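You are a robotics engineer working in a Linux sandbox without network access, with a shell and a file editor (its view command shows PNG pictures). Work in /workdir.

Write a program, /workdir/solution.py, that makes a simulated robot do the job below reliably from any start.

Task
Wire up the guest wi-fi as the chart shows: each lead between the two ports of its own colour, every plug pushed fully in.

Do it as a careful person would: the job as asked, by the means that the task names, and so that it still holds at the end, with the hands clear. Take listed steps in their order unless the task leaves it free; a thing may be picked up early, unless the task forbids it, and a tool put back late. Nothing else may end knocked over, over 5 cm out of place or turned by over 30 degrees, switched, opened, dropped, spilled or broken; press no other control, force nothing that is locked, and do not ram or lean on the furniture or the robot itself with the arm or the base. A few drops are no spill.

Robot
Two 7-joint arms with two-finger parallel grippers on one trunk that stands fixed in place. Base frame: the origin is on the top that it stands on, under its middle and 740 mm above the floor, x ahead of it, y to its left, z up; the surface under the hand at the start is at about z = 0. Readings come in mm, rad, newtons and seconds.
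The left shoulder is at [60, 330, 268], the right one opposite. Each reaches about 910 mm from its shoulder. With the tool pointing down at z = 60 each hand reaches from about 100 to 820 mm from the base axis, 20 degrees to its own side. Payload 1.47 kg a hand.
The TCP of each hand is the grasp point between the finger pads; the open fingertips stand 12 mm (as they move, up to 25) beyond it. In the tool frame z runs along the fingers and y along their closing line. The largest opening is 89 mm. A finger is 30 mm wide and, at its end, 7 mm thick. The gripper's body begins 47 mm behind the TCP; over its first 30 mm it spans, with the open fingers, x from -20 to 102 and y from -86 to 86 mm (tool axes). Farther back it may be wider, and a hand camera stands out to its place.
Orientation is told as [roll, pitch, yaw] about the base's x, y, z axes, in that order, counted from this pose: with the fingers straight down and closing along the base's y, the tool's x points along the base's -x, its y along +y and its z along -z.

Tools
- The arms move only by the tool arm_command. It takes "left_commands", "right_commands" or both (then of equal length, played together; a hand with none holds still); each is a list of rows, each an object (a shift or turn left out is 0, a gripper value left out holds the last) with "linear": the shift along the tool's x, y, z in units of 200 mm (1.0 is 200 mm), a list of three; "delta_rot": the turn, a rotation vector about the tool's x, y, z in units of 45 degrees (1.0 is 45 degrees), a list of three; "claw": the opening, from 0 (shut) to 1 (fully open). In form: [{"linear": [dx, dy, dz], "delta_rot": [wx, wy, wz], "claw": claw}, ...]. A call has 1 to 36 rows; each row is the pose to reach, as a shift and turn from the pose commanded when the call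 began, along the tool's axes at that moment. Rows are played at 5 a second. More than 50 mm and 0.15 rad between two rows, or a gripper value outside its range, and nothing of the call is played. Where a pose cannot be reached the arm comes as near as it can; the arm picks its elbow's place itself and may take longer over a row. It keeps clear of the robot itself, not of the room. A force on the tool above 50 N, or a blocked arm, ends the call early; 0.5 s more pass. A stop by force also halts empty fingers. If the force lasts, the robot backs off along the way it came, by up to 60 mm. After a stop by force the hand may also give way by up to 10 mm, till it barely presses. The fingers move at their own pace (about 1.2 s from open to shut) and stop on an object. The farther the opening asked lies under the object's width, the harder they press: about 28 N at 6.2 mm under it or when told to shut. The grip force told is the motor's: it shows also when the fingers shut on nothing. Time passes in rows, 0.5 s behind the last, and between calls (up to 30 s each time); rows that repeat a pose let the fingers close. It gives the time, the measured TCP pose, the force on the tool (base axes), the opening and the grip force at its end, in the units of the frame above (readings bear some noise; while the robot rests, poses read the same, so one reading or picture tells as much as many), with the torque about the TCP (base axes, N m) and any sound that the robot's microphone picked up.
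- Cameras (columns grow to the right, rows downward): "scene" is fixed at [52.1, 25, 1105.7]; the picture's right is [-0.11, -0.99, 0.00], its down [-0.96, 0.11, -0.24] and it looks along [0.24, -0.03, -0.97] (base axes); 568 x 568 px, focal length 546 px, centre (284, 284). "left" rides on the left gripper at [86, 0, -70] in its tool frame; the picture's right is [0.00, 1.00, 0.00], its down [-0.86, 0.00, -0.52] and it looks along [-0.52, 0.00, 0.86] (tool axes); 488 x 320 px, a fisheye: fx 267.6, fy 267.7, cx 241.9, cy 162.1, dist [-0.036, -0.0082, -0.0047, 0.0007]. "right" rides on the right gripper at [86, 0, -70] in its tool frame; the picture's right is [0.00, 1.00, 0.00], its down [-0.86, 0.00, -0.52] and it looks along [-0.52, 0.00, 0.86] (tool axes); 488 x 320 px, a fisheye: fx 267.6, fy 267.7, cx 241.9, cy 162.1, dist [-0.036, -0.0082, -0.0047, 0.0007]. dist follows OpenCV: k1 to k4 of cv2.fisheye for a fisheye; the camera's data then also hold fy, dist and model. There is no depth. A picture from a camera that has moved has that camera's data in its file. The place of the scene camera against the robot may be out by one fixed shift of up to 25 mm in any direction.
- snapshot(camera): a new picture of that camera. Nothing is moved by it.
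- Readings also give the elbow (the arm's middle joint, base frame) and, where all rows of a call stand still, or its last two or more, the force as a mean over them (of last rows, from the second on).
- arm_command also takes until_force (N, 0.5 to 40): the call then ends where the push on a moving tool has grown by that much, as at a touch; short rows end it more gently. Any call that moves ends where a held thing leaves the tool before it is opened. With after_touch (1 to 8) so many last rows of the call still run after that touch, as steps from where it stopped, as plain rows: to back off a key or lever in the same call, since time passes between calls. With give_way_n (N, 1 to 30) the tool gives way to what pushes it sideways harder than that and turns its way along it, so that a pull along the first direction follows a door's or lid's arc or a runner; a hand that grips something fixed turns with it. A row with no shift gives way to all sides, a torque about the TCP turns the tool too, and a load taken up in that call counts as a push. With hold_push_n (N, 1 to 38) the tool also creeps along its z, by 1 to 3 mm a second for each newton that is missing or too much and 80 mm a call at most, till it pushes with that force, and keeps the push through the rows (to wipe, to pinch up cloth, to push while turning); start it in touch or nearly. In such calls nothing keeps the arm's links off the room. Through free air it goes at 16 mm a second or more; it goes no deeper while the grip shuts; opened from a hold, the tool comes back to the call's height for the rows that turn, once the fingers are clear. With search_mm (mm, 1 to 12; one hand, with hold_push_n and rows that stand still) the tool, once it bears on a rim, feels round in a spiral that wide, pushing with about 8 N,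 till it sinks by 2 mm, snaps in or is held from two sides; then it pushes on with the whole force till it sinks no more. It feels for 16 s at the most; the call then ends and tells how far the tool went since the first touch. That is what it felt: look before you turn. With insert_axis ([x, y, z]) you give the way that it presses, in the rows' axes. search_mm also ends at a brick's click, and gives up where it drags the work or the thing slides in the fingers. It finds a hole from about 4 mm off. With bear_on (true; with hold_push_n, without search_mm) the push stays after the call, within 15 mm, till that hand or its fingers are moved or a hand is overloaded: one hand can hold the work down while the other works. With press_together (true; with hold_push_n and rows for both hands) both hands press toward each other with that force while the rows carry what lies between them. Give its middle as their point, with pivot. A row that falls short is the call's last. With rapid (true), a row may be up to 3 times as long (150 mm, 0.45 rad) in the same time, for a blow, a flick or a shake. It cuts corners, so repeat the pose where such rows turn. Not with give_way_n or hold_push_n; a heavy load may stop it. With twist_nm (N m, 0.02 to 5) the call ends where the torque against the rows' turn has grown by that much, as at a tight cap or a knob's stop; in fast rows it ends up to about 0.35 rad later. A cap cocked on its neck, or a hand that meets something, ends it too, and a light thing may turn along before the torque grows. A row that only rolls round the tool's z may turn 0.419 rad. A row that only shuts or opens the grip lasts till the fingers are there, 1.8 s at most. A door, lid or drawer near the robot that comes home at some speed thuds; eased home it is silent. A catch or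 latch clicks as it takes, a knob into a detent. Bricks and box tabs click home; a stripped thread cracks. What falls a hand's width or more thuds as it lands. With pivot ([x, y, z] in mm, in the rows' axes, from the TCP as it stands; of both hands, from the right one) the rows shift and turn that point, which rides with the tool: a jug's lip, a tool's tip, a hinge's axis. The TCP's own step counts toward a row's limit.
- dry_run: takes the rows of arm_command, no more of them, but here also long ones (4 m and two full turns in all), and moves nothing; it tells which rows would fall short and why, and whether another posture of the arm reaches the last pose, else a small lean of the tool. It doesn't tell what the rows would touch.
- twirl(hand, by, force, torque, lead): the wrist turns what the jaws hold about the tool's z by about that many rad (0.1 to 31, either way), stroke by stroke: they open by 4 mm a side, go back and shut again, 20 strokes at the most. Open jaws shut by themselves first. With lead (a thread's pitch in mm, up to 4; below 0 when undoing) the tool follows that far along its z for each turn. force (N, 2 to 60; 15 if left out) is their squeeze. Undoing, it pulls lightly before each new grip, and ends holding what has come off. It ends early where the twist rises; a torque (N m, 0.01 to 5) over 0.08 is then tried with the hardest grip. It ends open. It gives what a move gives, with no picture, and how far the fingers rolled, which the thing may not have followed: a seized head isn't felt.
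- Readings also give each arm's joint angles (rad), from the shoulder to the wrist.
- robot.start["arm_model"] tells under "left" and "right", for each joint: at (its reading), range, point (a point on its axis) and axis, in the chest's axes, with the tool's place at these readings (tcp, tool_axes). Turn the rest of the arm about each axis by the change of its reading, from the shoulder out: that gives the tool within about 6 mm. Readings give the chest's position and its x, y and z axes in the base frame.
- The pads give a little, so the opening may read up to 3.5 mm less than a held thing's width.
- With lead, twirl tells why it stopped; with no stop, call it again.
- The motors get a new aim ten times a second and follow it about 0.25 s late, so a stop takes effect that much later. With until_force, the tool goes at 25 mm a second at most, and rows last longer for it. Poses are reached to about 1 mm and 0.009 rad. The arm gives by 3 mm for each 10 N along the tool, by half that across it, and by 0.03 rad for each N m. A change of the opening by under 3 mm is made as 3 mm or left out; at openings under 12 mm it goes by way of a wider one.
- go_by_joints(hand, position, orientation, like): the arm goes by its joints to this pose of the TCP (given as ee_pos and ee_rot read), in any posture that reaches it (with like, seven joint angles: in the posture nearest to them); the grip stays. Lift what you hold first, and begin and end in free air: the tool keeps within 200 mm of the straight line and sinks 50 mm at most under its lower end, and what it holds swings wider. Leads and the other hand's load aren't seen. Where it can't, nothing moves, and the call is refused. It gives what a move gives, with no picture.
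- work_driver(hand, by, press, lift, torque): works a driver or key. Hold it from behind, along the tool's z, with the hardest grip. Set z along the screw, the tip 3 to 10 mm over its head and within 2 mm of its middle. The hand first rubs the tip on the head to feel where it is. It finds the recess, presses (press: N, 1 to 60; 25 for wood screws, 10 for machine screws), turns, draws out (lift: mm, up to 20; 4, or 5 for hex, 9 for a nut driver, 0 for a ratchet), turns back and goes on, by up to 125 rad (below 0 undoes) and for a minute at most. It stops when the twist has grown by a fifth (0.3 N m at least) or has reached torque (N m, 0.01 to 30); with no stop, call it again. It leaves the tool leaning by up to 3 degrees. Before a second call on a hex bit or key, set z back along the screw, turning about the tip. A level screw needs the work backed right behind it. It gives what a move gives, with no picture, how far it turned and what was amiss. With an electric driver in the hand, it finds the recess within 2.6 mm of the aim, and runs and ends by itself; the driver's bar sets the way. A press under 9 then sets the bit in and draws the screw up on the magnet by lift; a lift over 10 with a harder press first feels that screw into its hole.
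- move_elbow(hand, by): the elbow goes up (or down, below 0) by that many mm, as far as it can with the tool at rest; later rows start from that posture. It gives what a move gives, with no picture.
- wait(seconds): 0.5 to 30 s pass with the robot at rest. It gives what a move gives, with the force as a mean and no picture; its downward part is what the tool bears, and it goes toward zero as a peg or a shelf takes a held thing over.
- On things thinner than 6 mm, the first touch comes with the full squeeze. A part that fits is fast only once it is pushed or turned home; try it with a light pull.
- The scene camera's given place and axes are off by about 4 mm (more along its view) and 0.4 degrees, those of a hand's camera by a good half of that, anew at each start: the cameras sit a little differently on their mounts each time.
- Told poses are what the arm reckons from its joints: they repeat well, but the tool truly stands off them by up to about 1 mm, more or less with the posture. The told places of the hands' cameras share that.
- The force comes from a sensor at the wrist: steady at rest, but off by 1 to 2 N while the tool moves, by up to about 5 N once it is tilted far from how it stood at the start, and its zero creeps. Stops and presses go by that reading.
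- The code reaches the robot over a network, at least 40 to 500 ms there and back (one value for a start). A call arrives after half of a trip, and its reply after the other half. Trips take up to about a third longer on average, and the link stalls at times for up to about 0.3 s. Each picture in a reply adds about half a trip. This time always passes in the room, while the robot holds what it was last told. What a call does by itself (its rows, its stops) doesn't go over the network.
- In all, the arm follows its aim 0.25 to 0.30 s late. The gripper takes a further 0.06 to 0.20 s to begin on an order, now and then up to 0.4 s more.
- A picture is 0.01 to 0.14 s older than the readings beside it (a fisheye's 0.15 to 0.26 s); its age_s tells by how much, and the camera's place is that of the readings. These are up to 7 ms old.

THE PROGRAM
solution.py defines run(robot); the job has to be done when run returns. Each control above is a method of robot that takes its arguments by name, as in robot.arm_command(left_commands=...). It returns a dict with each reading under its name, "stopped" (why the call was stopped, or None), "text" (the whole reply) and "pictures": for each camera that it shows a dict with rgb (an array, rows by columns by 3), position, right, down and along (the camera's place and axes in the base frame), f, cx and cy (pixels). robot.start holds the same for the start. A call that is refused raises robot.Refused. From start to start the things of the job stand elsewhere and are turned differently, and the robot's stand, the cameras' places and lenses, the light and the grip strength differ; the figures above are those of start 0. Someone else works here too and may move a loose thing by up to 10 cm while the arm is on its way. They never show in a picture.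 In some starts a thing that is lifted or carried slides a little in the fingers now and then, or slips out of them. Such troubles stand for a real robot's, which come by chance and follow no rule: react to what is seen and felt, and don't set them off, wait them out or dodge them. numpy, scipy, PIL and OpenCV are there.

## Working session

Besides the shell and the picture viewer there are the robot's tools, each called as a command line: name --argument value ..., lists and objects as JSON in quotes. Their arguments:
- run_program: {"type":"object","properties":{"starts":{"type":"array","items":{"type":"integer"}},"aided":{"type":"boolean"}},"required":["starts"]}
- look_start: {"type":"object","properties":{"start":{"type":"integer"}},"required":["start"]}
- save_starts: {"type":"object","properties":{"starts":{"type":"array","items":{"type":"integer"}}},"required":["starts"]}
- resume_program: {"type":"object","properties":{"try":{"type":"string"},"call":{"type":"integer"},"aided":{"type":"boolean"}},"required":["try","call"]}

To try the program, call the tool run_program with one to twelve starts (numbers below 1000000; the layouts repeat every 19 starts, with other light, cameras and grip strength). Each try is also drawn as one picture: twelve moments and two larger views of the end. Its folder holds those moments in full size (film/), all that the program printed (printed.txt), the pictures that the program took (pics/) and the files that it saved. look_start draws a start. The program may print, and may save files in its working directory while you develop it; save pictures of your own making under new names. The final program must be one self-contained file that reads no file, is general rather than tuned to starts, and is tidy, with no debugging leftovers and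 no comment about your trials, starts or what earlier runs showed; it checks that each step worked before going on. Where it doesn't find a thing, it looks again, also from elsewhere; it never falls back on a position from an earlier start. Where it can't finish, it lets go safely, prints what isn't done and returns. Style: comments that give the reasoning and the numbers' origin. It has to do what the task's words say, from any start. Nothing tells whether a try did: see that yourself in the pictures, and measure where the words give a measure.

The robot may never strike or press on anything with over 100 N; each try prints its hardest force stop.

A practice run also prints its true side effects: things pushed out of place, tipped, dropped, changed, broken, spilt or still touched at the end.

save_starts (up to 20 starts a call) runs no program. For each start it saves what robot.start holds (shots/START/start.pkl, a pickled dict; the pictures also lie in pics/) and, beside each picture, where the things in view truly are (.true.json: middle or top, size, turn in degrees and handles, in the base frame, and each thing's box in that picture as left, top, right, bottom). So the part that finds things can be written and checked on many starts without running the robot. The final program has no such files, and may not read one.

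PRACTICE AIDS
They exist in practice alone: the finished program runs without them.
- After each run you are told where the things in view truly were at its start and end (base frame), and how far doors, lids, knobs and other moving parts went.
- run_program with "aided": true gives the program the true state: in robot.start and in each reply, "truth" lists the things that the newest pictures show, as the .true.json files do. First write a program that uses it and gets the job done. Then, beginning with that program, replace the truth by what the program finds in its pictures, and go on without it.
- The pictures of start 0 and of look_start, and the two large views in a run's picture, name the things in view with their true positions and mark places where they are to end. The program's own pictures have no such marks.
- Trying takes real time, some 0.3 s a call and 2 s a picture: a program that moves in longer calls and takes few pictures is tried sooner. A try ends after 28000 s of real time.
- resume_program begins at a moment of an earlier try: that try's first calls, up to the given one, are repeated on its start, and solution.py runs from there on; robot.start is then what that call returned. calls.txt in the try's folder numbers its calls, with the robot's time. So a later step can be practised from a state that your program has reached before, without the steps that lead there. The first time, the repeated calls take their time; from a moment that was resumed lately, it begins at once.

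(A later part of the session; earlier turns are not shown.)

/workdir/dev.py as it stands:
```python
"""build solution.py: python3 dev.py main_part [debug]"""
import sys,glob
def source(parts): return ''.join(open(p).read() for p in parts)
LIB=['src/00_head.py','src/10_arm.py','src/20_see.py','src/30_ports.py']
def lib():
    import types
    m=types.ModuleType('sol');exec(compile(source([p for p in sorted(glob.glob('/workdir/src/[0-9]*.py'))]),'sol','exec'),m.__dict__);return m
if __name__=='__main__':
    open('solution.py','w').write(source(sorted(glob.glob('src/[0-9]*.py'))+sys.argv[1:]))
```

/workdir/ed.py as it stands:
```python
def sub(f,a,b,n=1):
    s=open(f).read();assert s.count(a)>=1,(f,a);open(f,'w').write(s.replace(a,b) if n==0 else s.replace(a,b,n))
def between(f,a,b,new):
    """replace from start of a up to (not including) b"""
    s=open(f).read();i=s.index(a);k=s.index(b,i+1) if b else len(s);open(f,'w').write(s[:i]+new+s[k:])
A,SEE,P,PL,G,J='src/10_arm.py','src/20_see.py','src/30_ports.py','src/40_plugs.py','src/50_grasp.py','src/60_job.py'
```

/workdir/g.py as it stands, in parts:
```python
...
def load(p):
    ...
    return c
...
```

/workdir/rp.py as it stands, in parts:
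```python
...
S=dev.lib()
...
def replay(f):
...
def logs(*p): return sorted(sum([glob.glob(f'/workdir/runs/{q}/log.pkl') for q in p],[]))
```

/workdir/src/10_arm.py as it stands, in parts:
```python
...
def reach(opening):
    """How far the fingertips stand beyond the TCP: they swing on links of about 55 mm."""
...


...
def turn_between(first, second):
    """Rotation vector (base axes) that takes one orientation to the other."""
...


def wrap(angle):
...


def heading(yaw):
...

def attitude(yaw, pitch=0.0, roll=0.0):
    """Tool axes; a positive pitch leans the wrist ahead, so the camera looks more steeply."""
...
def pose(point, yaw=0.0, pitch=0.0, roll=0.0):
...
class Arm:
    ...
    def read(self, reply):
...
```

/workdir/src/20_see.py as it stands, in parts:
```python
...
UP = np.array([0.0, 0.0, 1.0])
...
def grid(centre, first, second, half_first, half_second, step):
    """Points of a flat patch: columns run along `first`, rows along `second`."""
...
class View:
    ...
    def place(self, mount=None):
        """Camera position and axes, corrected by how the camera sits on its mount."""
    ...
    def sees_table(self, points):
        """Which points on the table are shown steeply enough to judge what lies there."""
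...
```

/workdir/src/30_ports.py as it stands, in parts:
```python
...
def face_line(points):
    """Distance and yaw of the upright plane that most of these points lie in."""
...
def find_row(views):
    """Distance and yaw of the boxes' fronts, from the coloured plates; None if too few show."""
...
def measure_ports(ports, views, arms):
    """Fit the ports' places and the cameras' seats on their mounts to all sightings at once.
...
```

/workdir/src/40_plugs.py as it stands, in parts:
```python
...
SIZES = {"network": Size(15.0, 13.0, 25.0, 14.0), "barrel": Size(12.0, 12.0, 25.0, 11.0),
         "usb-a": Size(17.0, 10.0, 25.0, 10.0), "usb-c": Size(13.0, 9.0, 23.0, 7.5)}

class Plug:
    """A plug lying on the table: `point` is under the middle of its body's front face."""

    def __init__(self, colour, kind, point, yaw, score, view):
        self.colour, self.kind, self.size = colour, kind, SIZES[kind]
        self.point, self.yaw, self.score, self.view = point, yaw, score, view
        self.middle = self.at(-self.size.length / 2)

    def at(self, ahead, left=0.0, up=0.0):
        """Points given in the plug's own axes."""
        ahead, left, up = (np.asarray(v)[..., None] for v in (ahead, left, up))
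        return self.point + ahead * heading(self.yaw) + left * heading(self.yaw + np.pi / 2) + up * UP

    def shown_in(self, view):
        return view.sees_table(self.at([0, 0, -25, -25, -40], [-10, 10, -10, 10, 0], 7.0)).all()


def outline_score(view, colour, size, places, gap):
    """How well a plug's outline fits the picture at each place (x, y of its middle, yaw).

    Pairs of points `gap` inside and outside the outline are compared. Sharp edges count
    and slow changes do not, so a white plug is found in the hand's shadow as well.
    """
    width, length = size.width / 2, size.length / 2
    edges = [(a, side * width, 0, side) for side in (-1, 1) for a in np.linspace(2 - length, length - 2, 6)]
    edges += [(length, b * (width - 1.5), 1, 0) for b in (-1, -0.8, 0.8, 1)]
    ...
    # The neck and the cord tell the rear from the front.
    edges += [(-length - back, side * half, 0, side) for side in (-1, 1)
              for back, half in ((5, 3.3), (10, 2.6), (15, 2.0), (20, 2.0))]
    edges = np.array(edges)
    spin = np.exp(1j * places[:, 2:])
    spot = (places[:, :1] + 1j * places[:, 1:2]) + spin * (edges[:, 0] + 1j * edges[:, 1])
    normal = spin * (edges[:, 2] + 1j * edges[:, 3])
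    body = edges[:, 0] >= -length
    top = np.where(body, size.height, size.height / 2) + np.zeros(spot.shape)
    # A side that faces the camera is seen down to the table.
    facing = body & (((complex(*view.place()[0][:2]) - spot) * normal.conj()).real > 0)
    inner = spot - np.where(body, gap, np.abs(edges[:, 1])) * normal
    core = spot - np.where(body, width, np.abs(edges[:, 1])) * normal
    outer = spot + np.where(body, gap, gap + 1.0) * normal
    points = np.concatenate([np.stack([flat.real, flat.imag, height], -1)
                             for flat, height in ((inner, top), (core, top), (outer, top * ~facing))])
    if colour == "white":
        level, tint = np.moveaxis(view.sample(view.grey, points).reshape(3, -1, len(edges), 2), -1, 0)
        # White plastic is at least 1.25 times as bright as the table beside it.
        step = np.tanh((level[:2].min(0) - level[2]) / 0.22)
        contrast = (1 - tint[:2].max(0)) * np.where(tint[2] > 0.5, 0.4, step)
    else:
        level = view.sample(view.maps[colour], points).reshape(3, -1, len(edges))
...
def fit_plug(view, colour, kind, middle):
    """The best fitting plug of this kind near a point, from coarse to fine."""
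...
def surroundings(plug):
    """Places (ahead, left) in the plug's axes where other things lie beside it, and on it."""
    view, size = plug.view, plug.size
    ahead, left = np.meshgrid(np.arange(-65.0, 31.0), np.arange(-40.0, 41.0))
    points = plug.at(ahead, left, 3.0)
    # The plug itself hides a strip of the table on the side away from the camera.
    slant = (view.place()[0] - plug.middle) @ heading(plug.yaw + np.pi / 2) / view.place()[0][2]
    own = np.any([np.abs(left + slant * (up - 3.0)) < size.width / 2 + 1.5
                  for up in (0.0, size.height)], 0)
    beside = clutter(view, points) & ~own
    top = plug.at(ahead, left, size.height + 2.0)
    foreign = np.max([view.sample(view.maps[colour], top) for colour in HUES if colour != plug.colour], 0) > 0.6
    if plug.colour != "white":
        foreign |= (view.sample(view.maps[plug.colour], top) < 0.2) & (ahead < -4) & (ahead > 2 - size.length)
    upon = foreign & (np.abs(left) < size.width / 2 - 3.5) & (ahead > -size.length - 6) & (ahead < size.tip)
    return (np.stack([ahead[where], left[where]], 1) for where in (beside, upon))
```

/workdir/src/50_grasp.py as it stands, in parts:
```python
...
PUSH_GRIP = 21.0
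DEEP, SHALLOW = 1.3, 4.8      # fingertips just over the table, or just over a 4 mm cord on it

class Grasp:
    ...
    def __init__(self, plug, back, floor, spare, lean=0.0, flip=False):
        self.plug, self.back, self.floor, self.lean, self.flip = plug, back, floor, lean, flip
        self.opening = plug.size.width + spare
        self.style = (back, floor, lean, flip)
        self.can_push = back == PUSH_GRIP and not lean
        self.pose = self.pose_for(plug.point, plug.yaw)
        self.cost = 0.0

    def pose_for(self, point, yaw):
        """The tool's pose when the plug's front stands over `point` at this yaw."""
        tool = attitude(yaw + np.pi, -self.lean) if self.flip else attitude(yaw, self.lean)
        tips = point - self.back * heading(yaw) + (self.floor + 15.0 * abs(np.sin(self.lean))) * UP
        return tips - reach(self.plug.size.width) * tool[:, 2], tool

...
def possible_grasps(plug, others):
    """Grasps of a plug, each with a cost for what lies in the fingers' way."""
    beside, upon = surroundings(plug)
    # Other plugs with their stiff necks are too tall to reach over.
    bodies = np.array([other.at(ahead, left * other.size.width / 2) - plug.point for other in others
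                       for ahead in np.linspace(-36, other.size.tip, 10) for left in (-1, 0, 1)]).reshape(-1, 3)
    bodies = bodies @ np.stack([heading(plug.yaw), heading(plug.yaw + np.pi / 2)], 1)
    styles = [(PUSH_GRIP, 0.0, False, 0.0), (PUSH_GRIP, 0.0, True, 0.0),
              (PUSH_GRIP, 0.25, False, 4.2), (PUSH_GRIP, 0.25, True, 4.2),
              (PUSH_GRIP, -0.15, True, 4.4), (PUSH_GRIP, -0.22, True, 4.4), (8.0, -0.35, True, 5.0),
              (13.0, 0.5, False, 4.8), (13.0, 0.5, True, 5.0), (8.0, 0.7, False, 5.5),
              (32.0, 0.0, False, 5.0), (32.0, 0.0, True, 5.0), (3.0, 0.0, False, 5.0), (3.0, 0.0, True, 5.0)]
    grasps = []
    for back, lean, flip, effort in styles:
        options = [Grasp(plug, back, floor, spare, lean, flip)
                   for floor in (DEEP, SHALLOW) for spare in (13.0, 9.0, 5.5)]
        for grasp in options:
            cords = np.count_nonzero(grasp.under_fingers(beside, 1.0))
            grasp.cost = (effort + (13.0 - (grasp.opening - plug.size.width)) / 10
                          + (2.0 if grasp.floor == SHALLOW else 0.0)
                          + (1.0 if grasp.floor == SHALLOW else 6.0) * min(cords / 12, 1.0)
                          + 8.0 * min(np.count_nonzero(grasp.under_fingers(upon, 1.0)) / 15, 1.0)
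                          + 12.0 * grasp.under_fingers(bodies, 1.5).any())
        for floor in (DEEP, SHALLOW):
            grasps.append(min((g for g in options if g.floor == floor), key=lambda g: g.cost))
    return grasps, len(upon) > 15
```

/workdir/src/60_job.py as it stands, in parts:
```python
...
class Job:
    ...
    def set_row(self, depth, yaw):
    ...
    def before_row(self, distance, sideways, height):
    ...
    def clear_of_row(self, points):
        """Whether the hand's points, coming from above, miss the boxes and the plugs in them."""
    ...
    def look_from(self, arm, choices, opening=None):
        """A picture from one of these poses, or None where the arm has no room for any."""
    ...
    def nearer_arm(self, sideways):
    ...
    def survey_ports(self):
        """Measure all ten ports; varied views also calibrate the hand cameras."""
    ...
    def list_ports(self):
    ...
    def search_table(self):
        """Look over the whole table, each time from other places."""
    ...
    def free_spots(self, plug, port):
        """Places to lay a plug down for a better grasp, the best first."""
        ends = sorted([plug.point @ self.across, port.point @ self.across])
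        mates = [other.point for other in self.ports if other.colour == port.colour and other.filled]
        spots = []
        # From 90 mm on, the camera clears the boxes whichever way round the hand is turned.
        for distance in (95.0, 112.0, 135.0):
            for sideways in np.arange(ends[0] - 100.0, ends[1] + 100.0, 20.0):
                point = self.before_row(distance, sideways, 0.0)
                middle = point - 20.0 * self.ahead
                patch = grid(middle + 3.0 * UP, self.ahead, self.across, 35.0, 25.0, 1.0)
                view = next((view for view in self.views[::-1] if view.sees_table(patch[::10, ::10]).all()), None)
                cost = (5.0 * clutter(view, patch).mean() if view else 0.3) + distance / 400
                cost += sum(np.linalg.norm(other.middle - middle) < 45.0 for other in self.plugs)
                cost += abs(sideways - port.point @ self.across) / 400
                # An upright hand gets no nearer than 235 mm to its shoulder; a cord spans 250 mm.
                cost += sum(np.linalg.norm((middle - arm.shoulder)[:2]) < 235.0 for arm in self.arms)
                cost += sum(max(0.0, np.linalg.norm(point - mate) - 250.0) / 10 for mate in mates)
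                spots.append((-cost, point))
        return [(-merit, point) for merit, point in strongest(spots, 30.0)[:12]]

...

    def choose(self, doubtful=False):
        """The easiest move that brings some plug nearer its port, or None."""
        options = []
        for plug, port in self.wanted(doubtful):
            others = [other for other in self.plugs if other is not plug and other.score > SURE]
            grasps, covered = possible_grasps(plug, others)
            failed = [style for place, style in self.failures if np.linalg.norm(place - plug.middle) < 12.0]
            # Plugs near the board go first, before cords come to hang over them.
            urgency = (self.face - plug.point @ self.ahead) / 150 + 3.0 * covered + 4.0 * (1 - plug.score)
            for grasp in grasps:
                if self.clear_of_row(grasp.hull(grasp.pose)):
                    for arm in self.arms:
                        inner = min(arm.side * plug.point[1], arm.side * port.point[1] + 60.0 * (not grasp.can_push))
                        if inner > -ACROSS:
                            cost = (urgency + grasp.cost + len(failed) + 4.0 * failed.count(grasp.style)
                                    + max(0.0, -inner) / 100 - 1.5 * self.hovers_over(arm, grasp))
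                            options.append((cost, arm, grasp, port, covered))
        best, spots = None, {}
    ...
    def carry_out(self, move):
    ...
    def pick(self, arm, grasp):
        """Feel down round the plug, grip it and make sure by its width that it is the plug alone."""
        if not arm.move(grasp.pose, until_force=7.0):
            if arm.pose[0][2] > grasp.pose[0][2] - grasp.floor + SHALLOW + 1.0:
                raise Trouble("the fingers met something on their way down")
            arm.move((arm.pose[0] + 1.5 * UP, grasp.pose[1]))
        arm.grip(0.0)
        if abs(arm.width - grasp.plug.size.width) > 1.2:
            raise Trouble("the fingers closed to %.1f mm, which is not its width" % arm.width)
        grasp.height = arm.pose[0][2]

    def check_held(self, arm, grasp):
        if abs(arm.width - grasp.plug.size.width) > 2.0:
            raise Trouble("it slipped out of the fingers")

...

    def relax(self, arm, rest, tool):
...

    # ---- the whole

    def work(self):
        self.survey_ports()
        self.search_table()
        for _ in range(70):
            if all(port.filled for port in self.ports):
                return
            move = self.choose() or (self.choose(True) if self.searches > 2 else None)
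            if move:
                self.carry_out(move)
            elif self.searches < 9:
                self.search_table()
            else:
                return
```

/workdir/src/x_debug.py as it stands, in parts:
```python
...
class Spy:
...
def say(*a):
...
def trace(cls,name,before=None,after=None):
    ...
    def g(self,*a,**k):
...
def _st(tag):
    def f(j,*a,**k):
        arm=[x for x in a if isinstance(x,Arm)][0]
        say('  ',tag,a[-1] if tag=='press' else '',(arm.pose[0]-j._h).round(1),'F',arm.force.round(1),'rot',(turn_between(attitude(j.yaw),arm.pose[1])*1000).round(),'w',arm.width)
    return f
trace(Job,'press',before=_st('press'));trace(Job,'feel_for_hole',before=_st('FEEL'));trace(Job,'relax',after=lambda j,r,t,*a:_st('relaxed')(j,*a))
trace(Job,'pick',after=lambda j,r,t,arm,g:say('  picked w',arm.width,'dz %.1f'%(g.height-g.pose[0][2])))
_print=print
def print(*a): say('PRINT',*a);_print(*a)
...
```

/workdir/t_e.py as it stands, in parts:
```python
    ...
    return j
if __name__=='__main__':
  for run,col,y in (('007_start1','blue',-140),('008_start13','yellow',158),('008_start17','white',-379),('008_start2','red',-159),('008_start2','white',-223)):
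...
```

View /workdir/runs/009_start5/film.png

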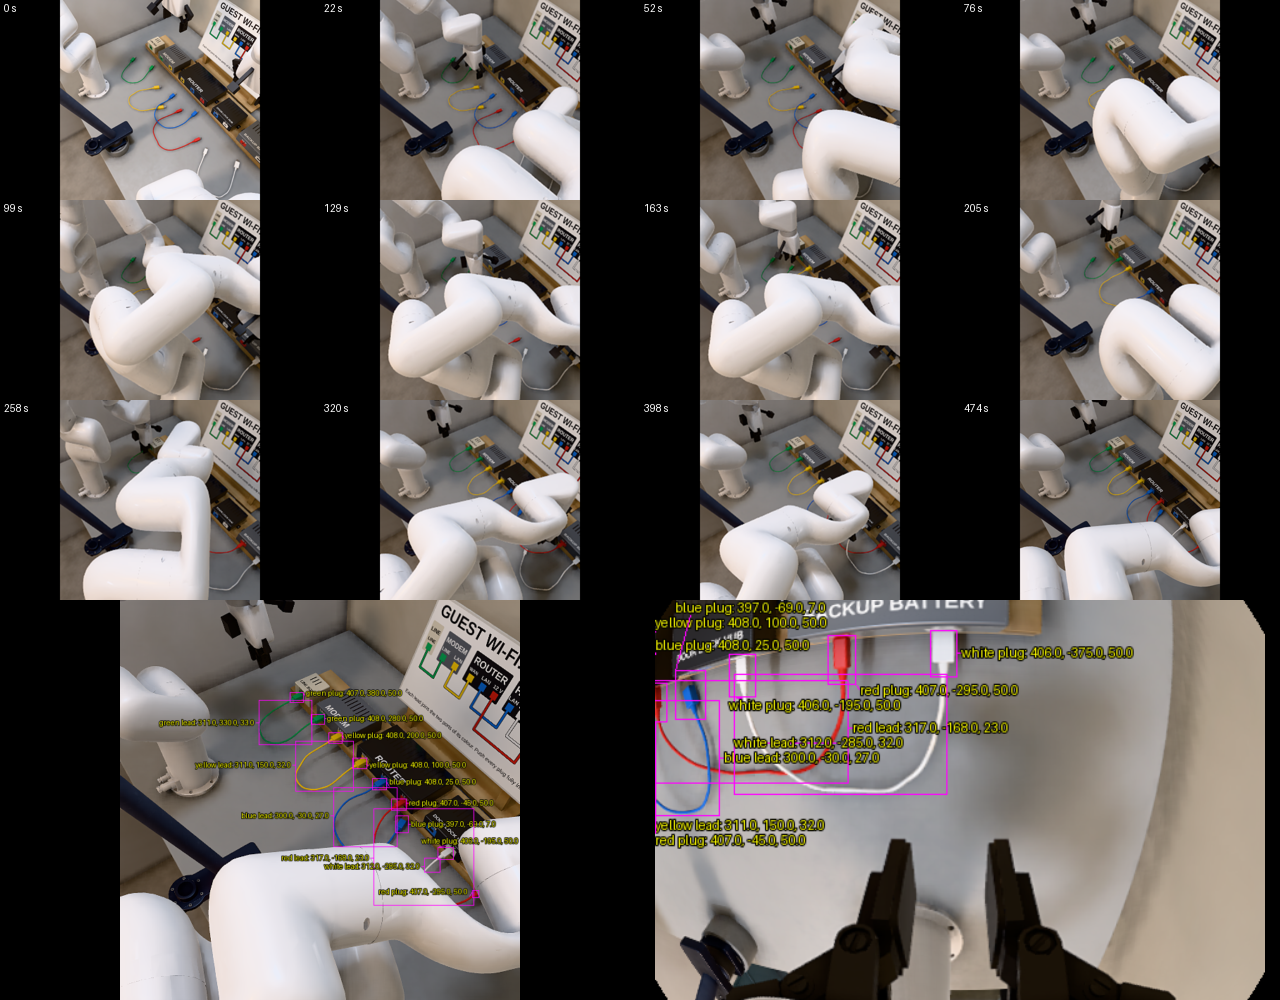

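```bash
cd /workdir && grep -v "press \|relaxed" runs/009_start5/notes.txt | cut -c1-250; echo; grep -v "press \|relaxed" runs/009_start14/notes.txt | cut -c1-200
```

```text
33 39 ports [('g', 414.2, 279.5, 50.0, 4), ('g', 413.9, 379.7, 50.3, 2), ('y', 414.7, 99.2, 49.6, 6), ('y', 414.4, 199.4, 49.6, 5), ('b', 414.8, 24.1, 49.3, 6), ('b', 414.6, -135.7, 49.4, 6), ('r', 414.5, -295.6, 49.6, 3), ('r', 414.8, -46.0, 49.5, 7
42 61 search [('b', 375.0, -61.0, 0.86), ('r', 304.0, -173.0, 0.93), ('r', 328.0, -15.0, 0.84), ('w', 363.0, -334.0, 0.99), ('w', 298.0, -224.0, 0.94), ('g', 368.0, 289.0, 0.86), ('y', 317.0, 154.0, 0.8), ('y', 269.0, 45.0, 0.68), ('b', 351.0, 76.0, 
42 61 choose 0.2s right white usb-a [ 363. -334.] yaw 30 sc 0.99 (21.0, 1.3, 0.0, False) open 30.0 gc 0.0 cost 0.4 plan 0.0 IN -376 
44 63 choose 0.2s right white usb-a [ 363. -335.] yaw 28 sc 0.99 (21.0, 1.3, 0.0, False) open 30.0 gc 0.0 cost -0.7 plan 1.7 IN -376 fresh
49 72   picked w 16.8 dz 0.4
54 80     # ['heard: snap']
61 88 choose 0.5s left blue network [350.  76.] yaw 11 sc 0.85 (21.0, 1.3, 0.0, False) open 28.0 gc 0.0 cost 1.0 plan 0.0 IN 24 
63 94 choose 0.2s left blue network [350.  78.] yaw 10 sc 0.99 (21.0, 1.3, 0.0, False) open 28.0 gc 0.0 cost -1.0 plan 0.0 IN 24 fresh
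66 100   picked w 14.7 dz -1.0
68 105    FEEL  [-14.8  -0.7  -1.1] F [-12.4   0.9   3.2] rot [ 5.  9. -9.] w 14.7
69 109     # ['the left tool went since the first touch: [7.7, 1.7, 1.2]', 'stopped in row 1 (left hand): it sank and bears again, or is held from two sides; the commanded pose is now the measured one']
73 114     # ['heard: snap']
81 122 choose 0.7s left yellow network [318. 157.] yaw -23 sc 0.91 (21.0, 1.3, 0.0, True) open 28.0 gc 0.0 cost 1.0 plan 0.0 IN 199 
83 129 choose 0.2s left yellow network [319. 157.] yaw -24 sc 0.94 (21.0, 1.3, 0.0, True) open 28.0 gc 0.0 cost -0.6 plan 0.0 IN 199 fresh
86 135   picked w 14.7 dz -0.0
93 146     # ['heard: snap']
102 156 choose 0.3s left green network [371. 291.] yaw 24 sc 0.90 (21.0, 1.3, 0.0, False) open 28.0 gc 0.0 cost 0.7 plan 0.0 IN 279 
104 162 choose 0.1s left green network [367. 292.] yaw 26 sc 0.99 (21.0, 1.3, 0.0, False) open 28.0 gc 0.0 cost -1.1 plan 0.0 IN 279 fresh
107 168   picked w 15.3 dz 0.6
113 178     # ['heard: snap']
121 186 choose 0.9s right red barrel [ 306. -168.] yaw -8 sc 0.82 (21.0, 1.3, 0.0, True) open 25.0 gc 0.0 cost 1.4 plan 0.0 IN -296 
123 193 choose 0.2s right red barrel [ 306. -170.] yaw -9 sc 0.99 (21.0, 1.3, 0.0, True) open 25.0 gc 0.0 cost -0.7 plan 0.0 IN -296 fresh
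126 200   picked w 12.0 dz 0.5
131 208     # ['heard: snap']
139 218 choose 0.3s right red barrel [329. -12.] yaw 42 sc 0.94 (21.0, 1.3, 0.0, True) open 25.0 gc 0.0 cost 0.8 plan 0.0 IN -46 
141 220 choose 0.2s right red barrel [329. -10.] yaw 43 sc 0.97 (21.0, 1.3, 0.0, True) open 25.0 gc 0.0 cost -0.8 plan 0.0 IN -46 fresh
144 227   picked w 12.0 dz 0.8
149 235     # ['heard: snap']
156 243 choose 0.3s left green network [316. 400.] yaw 25 sc 0.94 (21.0, 1.3, 0.0, True) open 28.0 gc 0.0 cost 1.5 plan 2.3 IN 380 
159 249 choose 0.1s left green network [318. 401.] yaw 26 sc 0.98 (21.0, 1.3, 0.0, True) open 28.0 gc 0.0 cost -0.8 plan 0.0 IN 380 fresh
162 255   picked w 15.3 dz 0.2
168 264     # ['heard: snap']
175 272 choose 0.2s left yellow network [272.  46.] yaw -50 sc 0.75 (21.0, 1.3, 0.0, True) open 28.0 gc 0.0 cost 2.3 plan 1.5 IN 99 
179 278 choose 0.1s left yellow network [271.  42.] yaw -51 sc 0.92 (21.0, 1.3, 0.0, True) open 28.0 gc 0.0 cost -0.2 plan 0.0 IN 99 fresh
182 284   picked w 15.3 dz 0.3
189 295     # ['heard: snap']
196 303 choose 0.5s right white usb-c [ 284. -227.] yaw 38 sc 0.73 (21.0, 4.8, 0.0, True) open 26.0 gc 3.0 cost 6.0 plan 4.1 IN -196 
199 307 choose: none 0.0s
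212 322 search [('w', 300.0, -224.0, 0.73), ('b', 403.0, -66.0, 0.95)]
212 322 choose 0.2s right white usb-c [ 300. -224.] yaw 23 sc 0.73 (32.0, 1.3, 0.0, True) open 26.0 gc 5.0 cost 8.3 plan 3.7 MOVE 
214 325 choose 1.5s right white usb-c [ 297. -222.] yaw 29 sc 0.68 (32.0, 4.8, 0.0, True) open 26.0 gc 8.0 cost 12.9 plan 3.2 MOVE fresh
217 333   picked w 13.2 dz 0.0
223 343 choose 0.2s right white usb-c [ 322. -300.] yaw 0 sc 0.93 (21.0, 1.3, 0.0, True) open 26.0 gc 0.0 cost 0.9 plan 0.0 IN -196 
225 345 choose 0.1s right white usb-c [ 320. -299.] yaw 4 sc 1.00 (21.0, 1.3, 0.0, True) open 26.0 gc 0.0 cost -0.9 plan 0.0 IN -196 fresh
228 352   picked w 13.2 dz -0.2
233 361     # ['heard: snap']
240 368 choose: none 0.0s
253 385 search [('b', 404.0, -68.0, 0.92)]
253 385 choose: none 0.0s
253 385 choose: none 0.0s
269 402 search []
269 402 choose: none 0.0s
269 402 choose: none 0.0s
277 414 search [('b', 404.0, -69.0, 0.9), ('w', 266.0, -300.0, 0.45)]
277 414 choose: none 0.0s
277 414 choose: none 0.0s
289 430 search [('w', 265.0, -286.0, 0.46), ('w', 265.0, -313.0, 0.45), ('b', 403.0, -68.0, 0.95)]
289 430 choose: none 0.0s
289 430 choose: none 0.0s
301 445 search [('b', 404.0, -69.0, 0.93)]
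301 445 choose: none 0.0s
301 445 choose: none 0.0s
317 462 search []
317 462 choose: none 0.0s
317 462 choose: none 0.0s
325 474 search [('b', 403.0, -69.0, 0.89)]
325 474 choose: none 0.0s
325 474 choose: none 0.0s

32 36 ports [('g', 414.5, 279.7, 48.9, 3), ('g', 414.6, 379.9, 48.9, 3), ('y', 414.3, 199.8, 49.1, 4), ('y', 414.5, 100.0, 48.9, 5), ('b', 414.5, 25.0, 48.8, 5), ('b', 414.2, -135.1, 48.6, 3), ('r', 4
41 58 search [('b', 301.0, -58.0, 0.82), ('r', 266.0, -157.0, 0.92), ('r', 326.0, -8.0, 0.77), ('r', 153.0, -10.0, 0.48), ('r', 215.0, 10.0, 0.47), ('w', 316.0, -343.0, 0.97), ('w', 375.0, -227.0, 0.9
41 58 choose 0.5s right white usb-a [ 316. -343.] yaw -28 sc 0.97 (21.0, 1.3, 0.0, True) open 30.0 gc 0.0 cost 0.8 plan 0.0 IN -375 
43 64 choose 0.2s right white usb-a [ 316. -344.] yaw -27 sc 0.98 (21.0, 1.3, 0.0, True) open 30.0 gc 0.0 cost -0.8 plan 0.0 IN -375 fresh
46 71   picked w 16.8 dz 0.1
51 80     # ['heard: snap']
59 90 choose 0.2s right white usb-c [ 379. -227.] yaw 4 sc 0.96 (21.0, 1.3, 0.0, False) open 26.0 gc 0.0 cost 1.0 plan 2.3 IN -195 
62 96 choose 0.2s right white usb-c [ 378. -225.] yaw 5 sc 1.00 (21.0, 1.3, 0.0, False) open 26.0 gc 0.0 cost -1.2 plan 0.0 IN -195 fresh
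65 103   picked w 13.2 dz 0.2
69 110     # ['heard: snap']
76 118 choose 1.7s right red barrel [325.  -8.] yaw -22 sc 0.92 (21.0, 1.3, 0.0, False) open 25.0 gc 0.0 cost 0.9 plan 0.0 IN -45 
78 123 choose 0.2s right red barrel [325.  -6.] yaw -22 sc 0.98 (21.0, 1.3, 0.0, False) open 25.0 gc 0.0 cost -0.8 plan 0.0 IN -45 fresh
81 130   picked w 12.0 dz 0.1
86 139     # ['heard: snap']
93 147 choose 1.9s right blue network [363.  66.] yaw -26 sc 0.93 (21.0, 1.3, 0.0, False) open 28.0 gc 0.0 cost 1.3 plan 0.0 IN 25 
95 152 choose 0.1s right blue network [363.  69.] yaw -26 sc 1.00 (21.0, 1.3, 0.0, False) open 28.0 gc 0.0 cost -0.4 plan 0.0 IN 25 fresh
98 159   picked w 15.1 dz 0.1
104 169     # ['heard: snap']
111 177 choose 0.2s left green network [337. 312.] yaw 31 sc 0.88 (21.0, 1.3, 0.0, False) open 28.0 gc 0.0 cost 1.0 plan 0.0 IN 280 
113 183 choose 0.1s left green network [336. 314.] yaw 31 sc 1.00 (21.0, 1.3, 0.0, False) open 28.0 gc 0.0 cost -1.0 plan 0.0 IN 280 fresh
116 190   picked w 15.1 dz 0.1
121 199     # ['heard: snap']
130 210 choose 0.6s right red barrel [ 266. -153.] yaw -21 sc 0.94 (21.0, 1.3, 0.0, True) open 25.0 gc 0.0 cost 1.9 plan 2.6 IN -295 
133 217 choose 0.2s right red barrel [ 266. -156.] yaw -21 sc 0.98 (21.0, 1.3, 0.0, True) open 25.0 gc 0.0 cost -0.4 plan 0.0 IN -295 fresh
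136 224   picked w 12.0 dz -0.6
141 234     # ['heard: snap']
149 244 choose 0.4s left yellow network [257.  37.] yaw 13 sc 0.74 (21.0, 1.3, 0.0, False) open 28.0 gc 0.0 cost 2.1 plan 0.0 IN 100 
152 248 choose 0.1s left yellow network [258.  37.] yaw 12 sc 0.86 (21.0, 1.3, 0.0, False) open 28.0 gc 0.5 cost 0.6 plan 0.0 IN 100 fresh
155 255   picked w 14.9 dz -0.0
163 268     # ['heard: snap']
171 278 choose 0.1s right blue network [300. -54.] yaw -19 sc 0.95 (21.0, 1.3, 0.0, False) open 28.0 gc 0.0 cost 1.0 plan 0.0 IN -135 
174 286 choose 0.1s right blue network [299. -55.] yaw -18 sc 1.00 (21.0, 1.3, 0.0, False) open 28.0 gc 0.0 cost -0.7 plan 0.0 IN -135 fresh
177 293   picked w 15.1 dz -0.3
182 302     # ['heard: snap']
190 312 choose 0.2s left yellow network [233. 192.] yaw 67 sc 0.81 (21.0, 1.3, 0.0, False) open 28.0 gc 0.0 cost 3.2 plan 4.8 IN 200 
193 316 choose 0.2s left yellow network [234. 194.] yaw 66 sc 0.84 (21.0, 1.3, 0.0, False) open 28.0 gc 0.0 cost 1.8 plan 5.9 IN 200 fresh
196 323   picked w 14.9 dz 0.1
202 335     # ['heard: snap']
213 348 choose 0.2s left green network [276. 420.] yaw 45 sc 0.94 (21.0, 1.3, 0.25, False) open 28.0 gc 4.2 cost 5.6 plan 0.0 MOVE 
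215 351 choose 3.5s left green network [278. 421.] yaw 44 sc 0.99 (21.0, 1.3, 0.25, False) open 28.0 gc 4.2 cost 3.9 plan 0.0 MOVE fresh
218 361   picked w 14.9 dz 1.0
224 375 choose 0.3s left green network [321. 363.] yaw 28 sc 0.96 (21.0, 1.3, 0.0, True) open 28.0 gc 0.0 cost 0.8 plan 0.0 IN 380 
226 378 choose 0.1s left green network [320. 364.] yaw 28 sc 0.98 (21.0, 1.3, 0.0, True) open 28.0 gc 0.0 cost -0.8 plan 0.0 IN 380 fresh
229 385   picked w 15.1 dz 1.1
235 395     # ['heard: snap']
```

```bash
cd /workdir && python3 - <<'E'
from ed import *
D='src/x_debug.py'
sub(D,"trace(Job,'pick',after=",'''def _tr(j,arm,g):
    T=[o.get('truth') for n,k,o in SPY.log if n=='snapshot'][-1] or []
    T=[t for t in T if t['name']==g.plug.colour+' plug']
    if not T: return
    t=min(T,key=lambda t:np.linalg.norm(np.array(t['centre'][:2])-g.plug.middle[:2]));yaw=np.radians(t['yaw']+90)
    p=np.array([*t['centre'][:2],0.])+heading(yaw)*{'network':5.5,'barrel':7,'usb-a':7,'usb-c':7.5}[g.plug.kind];d=g.plug.point-p
    say('  ERR',arm.name,g.plug.kind,g.flip,'along %.1f side %.1f yaw %.1f z %s tilt %s'%(d@heading(yaw),d@heading(yaw+np.pi/2),np.degrees(wrap(g.plug.yaw-yaw)),t['centre'][2],t.get('tilt')),t['size'])
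trace(Job,'pick',before=_tr,after=''')
E
cat > t_h.py <<'E'
from rp import *
import re,sys
for f in logs(*sys.argv[1:]):
    L=pickle.load(open(f,'rb'));N=open(f[:-7]+'notes.txt').read().split('\n')
    for i,l in enumerate(N):
        m=re.match(r'(\d+) \d+ choose \S+ (\w+) (\w+) (\S+) \[\s*(\S+)\s+(\S+)\s*\] yaw (\S+) .*, (\w+)\) .*IN.*fresh',l)
        if m:
            k=int(m[1]);T=[t for t in L[k][2]['truth'] if t['name']==m[3]+' plug'];e=np.array([float(m[5]),float(m[6])])
            t=min(T,key=lambda t:np.linalg.norm(t['centre'][:2]-e));yaw=np.radians(t['yaw']+90)
            p=np.array(t['centre'][:2])+S.heading(yaw)[:2]*{'network':5.5,'barrel':7,'usb-a':7,'usb-c':7.5}[m[4]];d=e-p
            rl=next(x for x in N[i:] if 'relaxed' in x)
            print(f[14:-8],m[2],m[4],m[8],'along %.1f side %.1f'%(d@S.heading(yaw)[:2],d@S.heading(yaw+np.pi/2)[:2]),re.search(r'\[.*?\]',rl)[0])
E
python3 t_h.py '009*' | sort -k4,4 -k1,2
```

```text
009_start0 left barrel False along -0.9 side -0.4 [-1.6  0.5  0.2]
009_start0 left network False along -0.2 side 0.8 [-0.7  0.5  1.1]
009_start0 left network False along -0.5 side 0.2 [-0.1  0.6  1.1]
009_start0 left network False along -2.3 side 0.1 [-1.3  0.1  0.6]
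009_start0 right barrel False along 0.1 side -0.0 [-0.9  0.1  0.4]
009_start0 right network False along -0.1 side 0.1 [-1.2  0.   0.7]
009_start0 right usb-a False along 0.1 side -0.3 [-2.1  0.1 -0.3]
009_start0 right usb-c False along -0.3 side 0.5 [-1.2 -0.3  1.7]
009_start14 left network False along -0.4 side -0.1 [ 0.3 -0.1  0.7]
009_start14 left network False along -1.9 side 0.2 [-2.5  0.5  0.6]
009_start14 left network False along 0.7 side -1.7 [-0.1  0.4  0.8]
009_start14 right barrel False along -0.7 side 0.4 [-0.3  0.   0.9]
009_start14 right network False along -1.0 side 0.0 [-0.6 -0.3  0.6]
009_start14 right network False along -1.4 side 0.3 [-1.8  0.1  0.9]
009_start14 right usb-c False along -0.4 side 0.4 [-1.6 -0.1  0.7]
009_start5 left network False along -1.4 side 0.3 [-2.   1.1  0.5]
009_start5 left network False along -1.5 side -0.9 [-1.   0.5 -0.3]
009_start5 right usb-a False along -0.8 side -1.4 [-0.5 -0.6  0.1]
009_start0 left network True along 2.3 side 0.7 [2.3 0.1 0.4]
009_start0 left network True along 3.7 side 0.9 [2.7 0.1 0.4]
009_start14 left network True along 2.1 side 1.6 [ 1.1 -0.   1. ]
009_start14 right barrel True along 1.0 side -1.1 [0.1 0.4 0.9]
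009_start14 right usb-a True along 1.5 side -1.3 [ 0.2 -0.1  0.5]
009_start5 left network True along 1.5 side 0.7 [1.3 1.  0.3]
009_start5 left network True along 1.7 side -1.3 [1.  0.4 0.1]
009_start5 left network True along 2.1 side 0.1 [1.4 0.6 0.3]
009_start5 right barrel True along 1.5 side -1.1 [ 0.4 -0.3  0.7]
009_start5 right barrel True along 2.0 side 0.4 [ 1.1 -0.3  0.4]
009_start5 right usb-c True along 0.5 side 0.7 [ 0.4 -0.3  0.9]
```

```bash
cd /workdir && python3 - <<'E'
from ed import *
sub(PL,"def outline_score(view, colour, size, places, gap):","def outline_score(view, colour, size, places, gap, base=0.0):")
sub(PL,"np.stack([flat.real, flat.imag, height], -1)","np.stack([flat.real, flat.imag, base + height], -1)")
sub(PL,"top = np.where(body, size.height, size.height / 2)","top = np.where(body, size.height - CHAMFER, size.height / 2)")
sub(PL,"\n\nclass Plug:","CHAMFER = 2.0     # the body's edges are rounded, so its outline lies this far under its top\n\n\nclass Plug:")
E
cat > t_i.py <<'E'
from rp import *
import re,sys
OFF={'network':5.5,'barrel':7,'usb-a':7,'usb-c':7.5};KD={15:'network',12:'barrel',17:'usb-a',13:'usb-c'}
def calibrated(f):
    arms,V,L=replay(f);k=int(open(f[:-7]+'notes.txt').read().split('ports [')[0].split('\n')[-1].split()[0])
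    j=S.Job(types.SimpleNamespace(start=L[0][2]));j.arms=arms
    j.views=[v for v in V if v.k<=k]
    j.set_row(*S.find_row(j.views[:2]));j.list_ports();S.measure_ports(j.ports,j.views,arms);j.set_row(*S.face_line([p.point for p in j.ports]))
    return j,[v for v in V if v.k>k],L
if __name__=='__main__':
  D=[calibrated(f) for f in logs(*sys.argv[1:])]
  for ch in (0,1,2,3):
    S.CHAMFER=ch;R={True:[],False:[]}
    for j,V,L in D:
        for v in V:
            if v.tool[0][2]>110: continue
            for t in v.truth:
                if t['name'].endswith('plug') and t['centre'][2]<10 and np.linalg.norm(t['centre'][:2]-v.tool[0][:2])<30:
                    kind=KD[round(t['size'][0])];yaw=np.radians(t['yaw']+90);p=np.array([*t['centre'][:2],0])+S.heading(yaw)*OFF[kind]
                    e=S.fit_plug(v,t['name'].split()[0],kind,p-12*S.heading(yaw));d=e.point-p
                    R[bool(v.tool[1][0,0]*np.cos(yaw)+v.tool[1][1,0]*np.sin(yaw)>0)].append((d@S.heading(yaw),d@S.heading(yaw+np.pi/2),e.score))
    print(ch,[(k,len(r),np.mean(r,0),np.std(r,0)) for k,r in R.items()])
  S.CHAMFER=2
  for j,V,L in D:
    for port in j.ports:
        out=[]
        for v in V:
            size=S.SIZES[port.kind]
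            if not v.sees_table(port.point-np.array([[0.],[45]])*j.ahead).all(): continue
            inn=any(t['name']==port.colour+' plug' and np.linalg.norm(t['centre']-port.point)<12 for t in v.truth)
            gaps=np.arange(-4,size.tip,.5);P=np.array([[*(port.point-(g+size.length/2)*j.ahead+s*j.across)[:2],j.yaw] for g in gaps for s in(-1.5,-.75,0,.75,1.5)])
            px=np.linalg.norm(port.point-v.place()[0])/v.picture['f']
            sc=S.outline_score(v,port.colour,size,P,max(1,1.7*px),port.point[2]-size.height/2)
            out.append((inn,bool(v.tool[1][0,0]>0),sc.max(),gaps[sc.argmax()//5]))
        print(port.colour[0],port.kind[-1],'empty max %.2f'%max([o[2] for o in out if not o[0]]+[0]),' '.join('%s%.2f/%.1f'%('F' if o[1] else '',o[2],o[3]) for o in out if o[0])[:150])
E
python3 t_i.py '009*'
```

```text
0 [(True, 14, array([0.12, 0.06, 0.92]), array([6.23, 0.92, 0.13])), (False, 19, array([-0.62, -0.22,  0.97]), array([0.74, 0.56, 0.04]))]
1 [(True, 14, array([-0.14,  0.06,  0.92]), array([6.26, 0.86, 0.13])), (False, 19, array([ 0.06, -0.24,  0.97]), array([0.68, 0.55, 0.05]))]
2 [(True, 14, array([-0.5 ,  0.08,  0.92]), array([6.15, 0.91, 0.13])), (False, 19, array([ 0.64, -0.22,  0.96]), array([0.67, 0.58, 0.07]))]
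3 [(True, 14, array([-1.12,  0.13,  0.91]), array([6.55, 0.85, 0.13])), (False, 19, array([ 1.2 , -0.24,  0.94]), array([0.62, 0.51, 0.08]))]
g k empty max 0.00 F0.83/-3.5 F0.90/-3.5
g k empty max 0.00 F0.91/-3.0 F0.85/-2.5
y k empty max 0.00 F0.71/-4.0
y k empty max 0.08 F0.64/-4.0 F0.71/-4.0
b k empty max 0.00 0.80/-3.0 0.78/-2.5 F0.75/-4.0
b k empty max 0.00 0.64/5.0 F0.52/-4.0
r l empty max 0.00 F0.53/-4.0
r l empty max 0.00 0.64/7.0
w a empty max 0.00 0.86/1.5 0.84/4.0
w c empty max 0.19 0.75/5.0
g k empty max 0.00 0.89/-3.0 F0.89/-2.0 F0.63/-3.0 F0.88/-2.0
g k empty max 0.00 F0.98/-1.0
y k empty max 0.00 0.61/5.0 F0.90/-3.0 F0.88/-3.0
y k empty max 0.09 0.75/1.5 F0.66/-4.0 F0.58/-3.5
b k empty max 0.04 0.78/-3.0 F0.66/-3.0 F0.70/-3.0
b k empty max 0.00 0.63/3.5
r l empty max 0.01 F0.61/-3.5
r l empty max 0.13 F0.76/-3.0
w a empty max 0.03 F0.89/1.5 F0.91/1.5
w c empty max 0.14 0.84/1.5 F0.92/-0.5
g k empty max 0.00 0.75/-2.5 F0.76/-1.5 F0.47/-4.0 F0.95/-2.0 F0.89/-2.5 F0.81/-3.5 F0.91/-2.5 F0.77/-1.5 F0.97/-1.5 F0.89/-1.0 F0.86/-2.5 F0.92/-2.5 F0.83/-3.5 F0.91/-2
g k empty max 0.00 F0.94/0.0 F0.76/-0.5 F0.91/0.0 F0.78/0.5 F0.73/-0.5 F0.89/0.0 F0.92/-0.5 F0.81/0.5 F0.73/-1.0 F0.87/0.0
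y k empty max 0.04 F0.84/-3.0 F0.73/-4.0 F0.70/-4.0 F0.67/-2.5 F0.90/-1.5 F0.76/-1.5 F0.78/-1.0 F0.84/-3.0 F0.60/-3.0 F0.79/-3.0 F0.76/-3.5 F0.60/-4.0 F0.90/-1.5 F0.76/-
y k empty max 0.01 F0.88/-2.5 F0.71/-1.0 F0.85/-2.5 F0.85/-2.5 F0.77/-3.0 F0.83/-1.5 F0.78/-1.0 F0.70/-0.5 F0.84/-2.5 F0.84/-2.5 F0.66/-2.0 F0.78/-3.0 F0.84/-1.0 F0.73/-
b k empty max 0.00 0.76/-4.0 F0.86/-3.0 F0.86/-2.0 F0.88/-1.5 F0.89/-3.5 F0.59/-4.0 F0.81/-2.5 F0.83/-2.5 F0.97/-1.5 F0.64/-1.0 F0.94/-1.5 F0.90/-3.5 F0.87/-3.0 F0.60/-4
b k empty max 0.00 
r l empty max 0.16 F0.89/-2.0 F0.77/-1.5 F0.44/1.0 F0.70/-3.0 F0.56/-4.0 F0.82/-1.5 F0.86/-1.5 F0.73/-1.0 F0.94/0.0 F0.96/0.0 F0.82/-2.0 F0.87/-2.0 F0.68/-4.0 F0.73/0.0 
r l empty max 0.08 F0.82/-2.5 F0.87/-4.0 F0.60/-4.0 F0.66/-3.0 F0.85/-2.5 F0.91/-2.0 F0.83/-2.0 F0.66/-1.0 F0.81/-3.0 F0.78/-3.0 F0.61/-4.0 F0.88/-1.5 F0.84/-2.0 F0.69/-
w a empty max 0.00 F0.91/-4.0 F0.91/-0.5 F0.92/3.0 F0.90/-3.0 F0.98/0.5 F0.98/0.5 F0.91/-3.5 F0.90/2.5 F0.98/0.5 F0.98/1.0 F0.90/-3.5 F0.90/2.5
w c empty max 0.18 F0.96/0.0 F0.97/0.0 F0.96/0.5 F0.93/0.5 F0.90/-0.5 F0.95/-0.5 F0.92/-0.5 F0.91/-0.5 F0.96/0.0 F0.96/0.5 F0.93/2.0 F0.90/-1.0 F0.95/-0.5 F0.92/0.0
```

```bash
cd /workdir && python3 - <<'E'
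from ed import *
between(G,"    styles = [","    grasps = []",'''    styles = [(PUSH_GRIP, 0.0, False, 0.0), (PUSH_GRIP, 0.0, True, 0.0),
              (PUSH_GRIP, 0.25, False, 4.2), (PUSH_GRIP, 0.25, True, 4.2),
              (PUSH_GRIP, -0.15, True, 4.4), (PUSH_GRIP, -0.22, True, 4.4), (PUSH_GRIP, -0.35, True, 5.0),
              (PUSH_GRIP, -0.25, False, 4.6), (8.0, -0.35, True, 5.0),
              (13.0, 0.5, False, 4.8), (13.0, 0.5, True, 5.0), (8.0, 0.7, False, 5.5),
              (30.0, 0.0, False, 5.0), (30.0, 0.0, True, 5.0), (3.0, 0.0, False, 5.0), (3.0, 0.0, True, 5.0),
              (CORD_GRIP, 0.0, False, 6.5), (CORD_GRIP, 0.0, True, 6.5), (CORD_GRIP, -0.25, False, 7.0),
              (CORD_GRIP, -0.12, True, 7.0), (CORD_GRIP, -0.25, True, 7.0)]
''')
sub(G,"DEEP, SHALLOW =","CORD_GRIP = 46.0      # on the neck and cord behind the body, for a plug that is hemmed in\nDEEP, SHALLOW =")
sub(G,'''        self.opening = plug.size.width + spare
''','''        self.width = NECK if back == CORD_GRIP else plug.size.width
        self.opening = max(self.width, 10.0) + spare
''')
sub(G,"reach(self.plug.size.width)","reach(self.width)")
sub(G,"(13.0 - (grasp.opening - plug.size.width)) / 10","(options[0].opening - grasp.opening) / 10")
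sub(G,"        for floor in (DEEP, SHALLOW):\n","        for floor in (DEEP,) if back == CORD_GRIP else (DEEP, SHALLOW):\n")
sub(PL,"CHAMFER =","NECK = 6.0        # width of the sleeve that leads from the body to the cord\nCHAMFER =")
sub(PL,"np.arange(-65.0, 31.0)","np.arange(-70.0, 31.0)")
sub(J,"abs(arm.width - grasp.plug.size.width) > 1.2:","abs(arm.width - grasp.width) > (2.5 if grasp.width == NECK else 1.2):")
sub(J,"        grasp.height = arm.pose[0][2]\n","        grasp.height, grasp.width = arm.pose[0][2], arm.width\n")
sub(J,"abs(arm.width - grasp.plug.size.width) > 2.0:","abs(arm.width - grasp.width) > 2.0:")
sub(J,'''                cost += sum(max(0.0,''','''                cost += sum(2.0 if other.filled else 0.4 for other in self.ports
                            if other is not port and abs(other.point @ self.across - sideways) < 40.0)
                cost += sum(max(0.0,''')
between(J,"            # Plugs near the board go first","            for grasp in grasps:",'''            covered |= not self.clear_of_row(plug.at([0.0, plug.size.tip]))
            urgency = self.delay(plug, port, others) + 3.0 * covered + 4.0 * (1 - plug.score)
''')
sub(J,"    def choose(self",'''    def delay(self, plug, port, others):
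        """How much rather this plug should wait for others.

        The stiff cord shoves a plug ahead when its mate goes in, and a cord that hangs from
        a port bars the table before it. So plugs near the board or before this port go first.
        """
        distance, cost = self.face - plug.point @ self.ahead, 0.0
        for other in others:
            nearness = self.face - other.point @ self.ahead
            if other.colour == plug.colour and nearness < min(distance, 90.0):
                cost += 2.5
            if nearness < 130.0 and abs((other.middle - port.point) @ self.across) < 45.0:
                cost += 3.5 - nearness / 65.0
        return distance / 150 + min(cost, 3.5)

    def choose(self''')
between(J,"    # ---- the whole",None,'''    # ---- the whole

    def inspect(self):
        """Look at every port that should be filled; tells whether all those plugs are there."""
        intact = True
        for arm in self.arms:
            unseen = sorted((port for port in self.ports if port.filled and self.nearer_arm(port.point[1]) is arm),
                            key=lambda port: arm.side * port.point[1])
            while unseen:
                group = [port for port in unseen if np.linalg.norm(port.point - unseen[0].point) < 110.0]
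                unseen = unseen[len(group):]
                sideways = np.mean([port.point for port in group], 0) @ self.across
                view = self.look_from(arm, [pose(self.before_row(distance, sideways, 150.0), self.yaw + yaw, lean)
                                            for distance, yaw, lean in ((5.0, 0.0, 0.1), (20.0, 0.0, 0.0),
                                                                        (85.0, np.pi, 0.1))], 28.0)
                for port in group if view else ():
                    score, gap = seating(view, port, self.yaw)
                    if score < 0.35:
                        port.filled = intact = False
        return intact

    def work(self):
        self.survey_ports()
        self.search_table()
        for _ in range(90):
            move = self.choose() or (self.choose(True) if self.searches > 2 else None)
            if move:
                self.carry_out(move)
            elif all(port.filled for port in self.ports) and self.inspect() or self.searches >= 9:
                return
            else:
                self.search_table()
''')
open(PL,'a').write('''

def seating(view, port, yaw):
    """How well a plug's outline fits in front of a port, and how far it stands out (mm)."""
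    size, gaps = SIZES[port.kind], np.arange(-4.0, 10.0, 0.5)
    middles = grid(port.point - size.length / 2 * heading(yaw), heading(yaw + np.pi / 2), UP, 1.5, 0.0, 0.75)
    middles = (middles - gaps[:, None, None] * heading(yaw)).reshape(-1, 3)
    places = np.column_stack([middles[:, :2], np.full(len(middles), yaw)])
    scores = outline_score(view, port.colour, size, places, 1.2, port.point[2] - size.height / 2)
    scores = scores.reshape(len(gaps), -1).max(1)
    return scores.max(), gaps[np.argmax(scores)]
''')
D='src/x_debug.py'
sub(D,"_print=print","_seat=seating\ndef seating(v,p,y):\n    r=_seat(v,p,y);say('  seat',p,'%.2f %.1f'%r,v.tool[1][0,0]>0);return r\n_print=print")
sub(D,"turn_between(attitude(j.yaw),arm.pose[1])","turn_between(attitude(j.yaw+np.pi*(arm.pose[1][0,0]>0)),arm.pose[1])")
E
python3 t_c2.py 008_start13 008_start17; python3 dev.py src/x_debug.py
```

```text
008_start13
    green [258. 293.] 16 279 0.8s ('left', (21.0, 1.3, 0.25, False), 28.0, 4.2, 6.0, False, array([305., 237.,  29.]))
    yellow [373. 161.] -13 99 1.3s ('left', (21.0, 4.8, 0.0, False), 28.0, 2.0, 6.1, True, array([408.,  99.,  73.]))
    white [ 245. -437.] 39 -295 0.5s ('right', (21.0, 1.3, 0.25, True), 26.0, 4.2, 0.0, False, array([ 287., -517.,   29.]))
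008_start17
    green [363. 195.] -11 280 11.8s ('left', (21.0, 4.8, -0.15, True), 28.0, 6.4, 7.0, False, array([295., 235.,  32.]))
    red [ 379. -354.] 7 -396 0.1s ('right', (21.0, 1.3, 0.0, False), 25.0, 0.0, 7.0, True, array([ 409., -396.,   70.]))
    white [ 181. -376.] 37 -296 4.4s None
```

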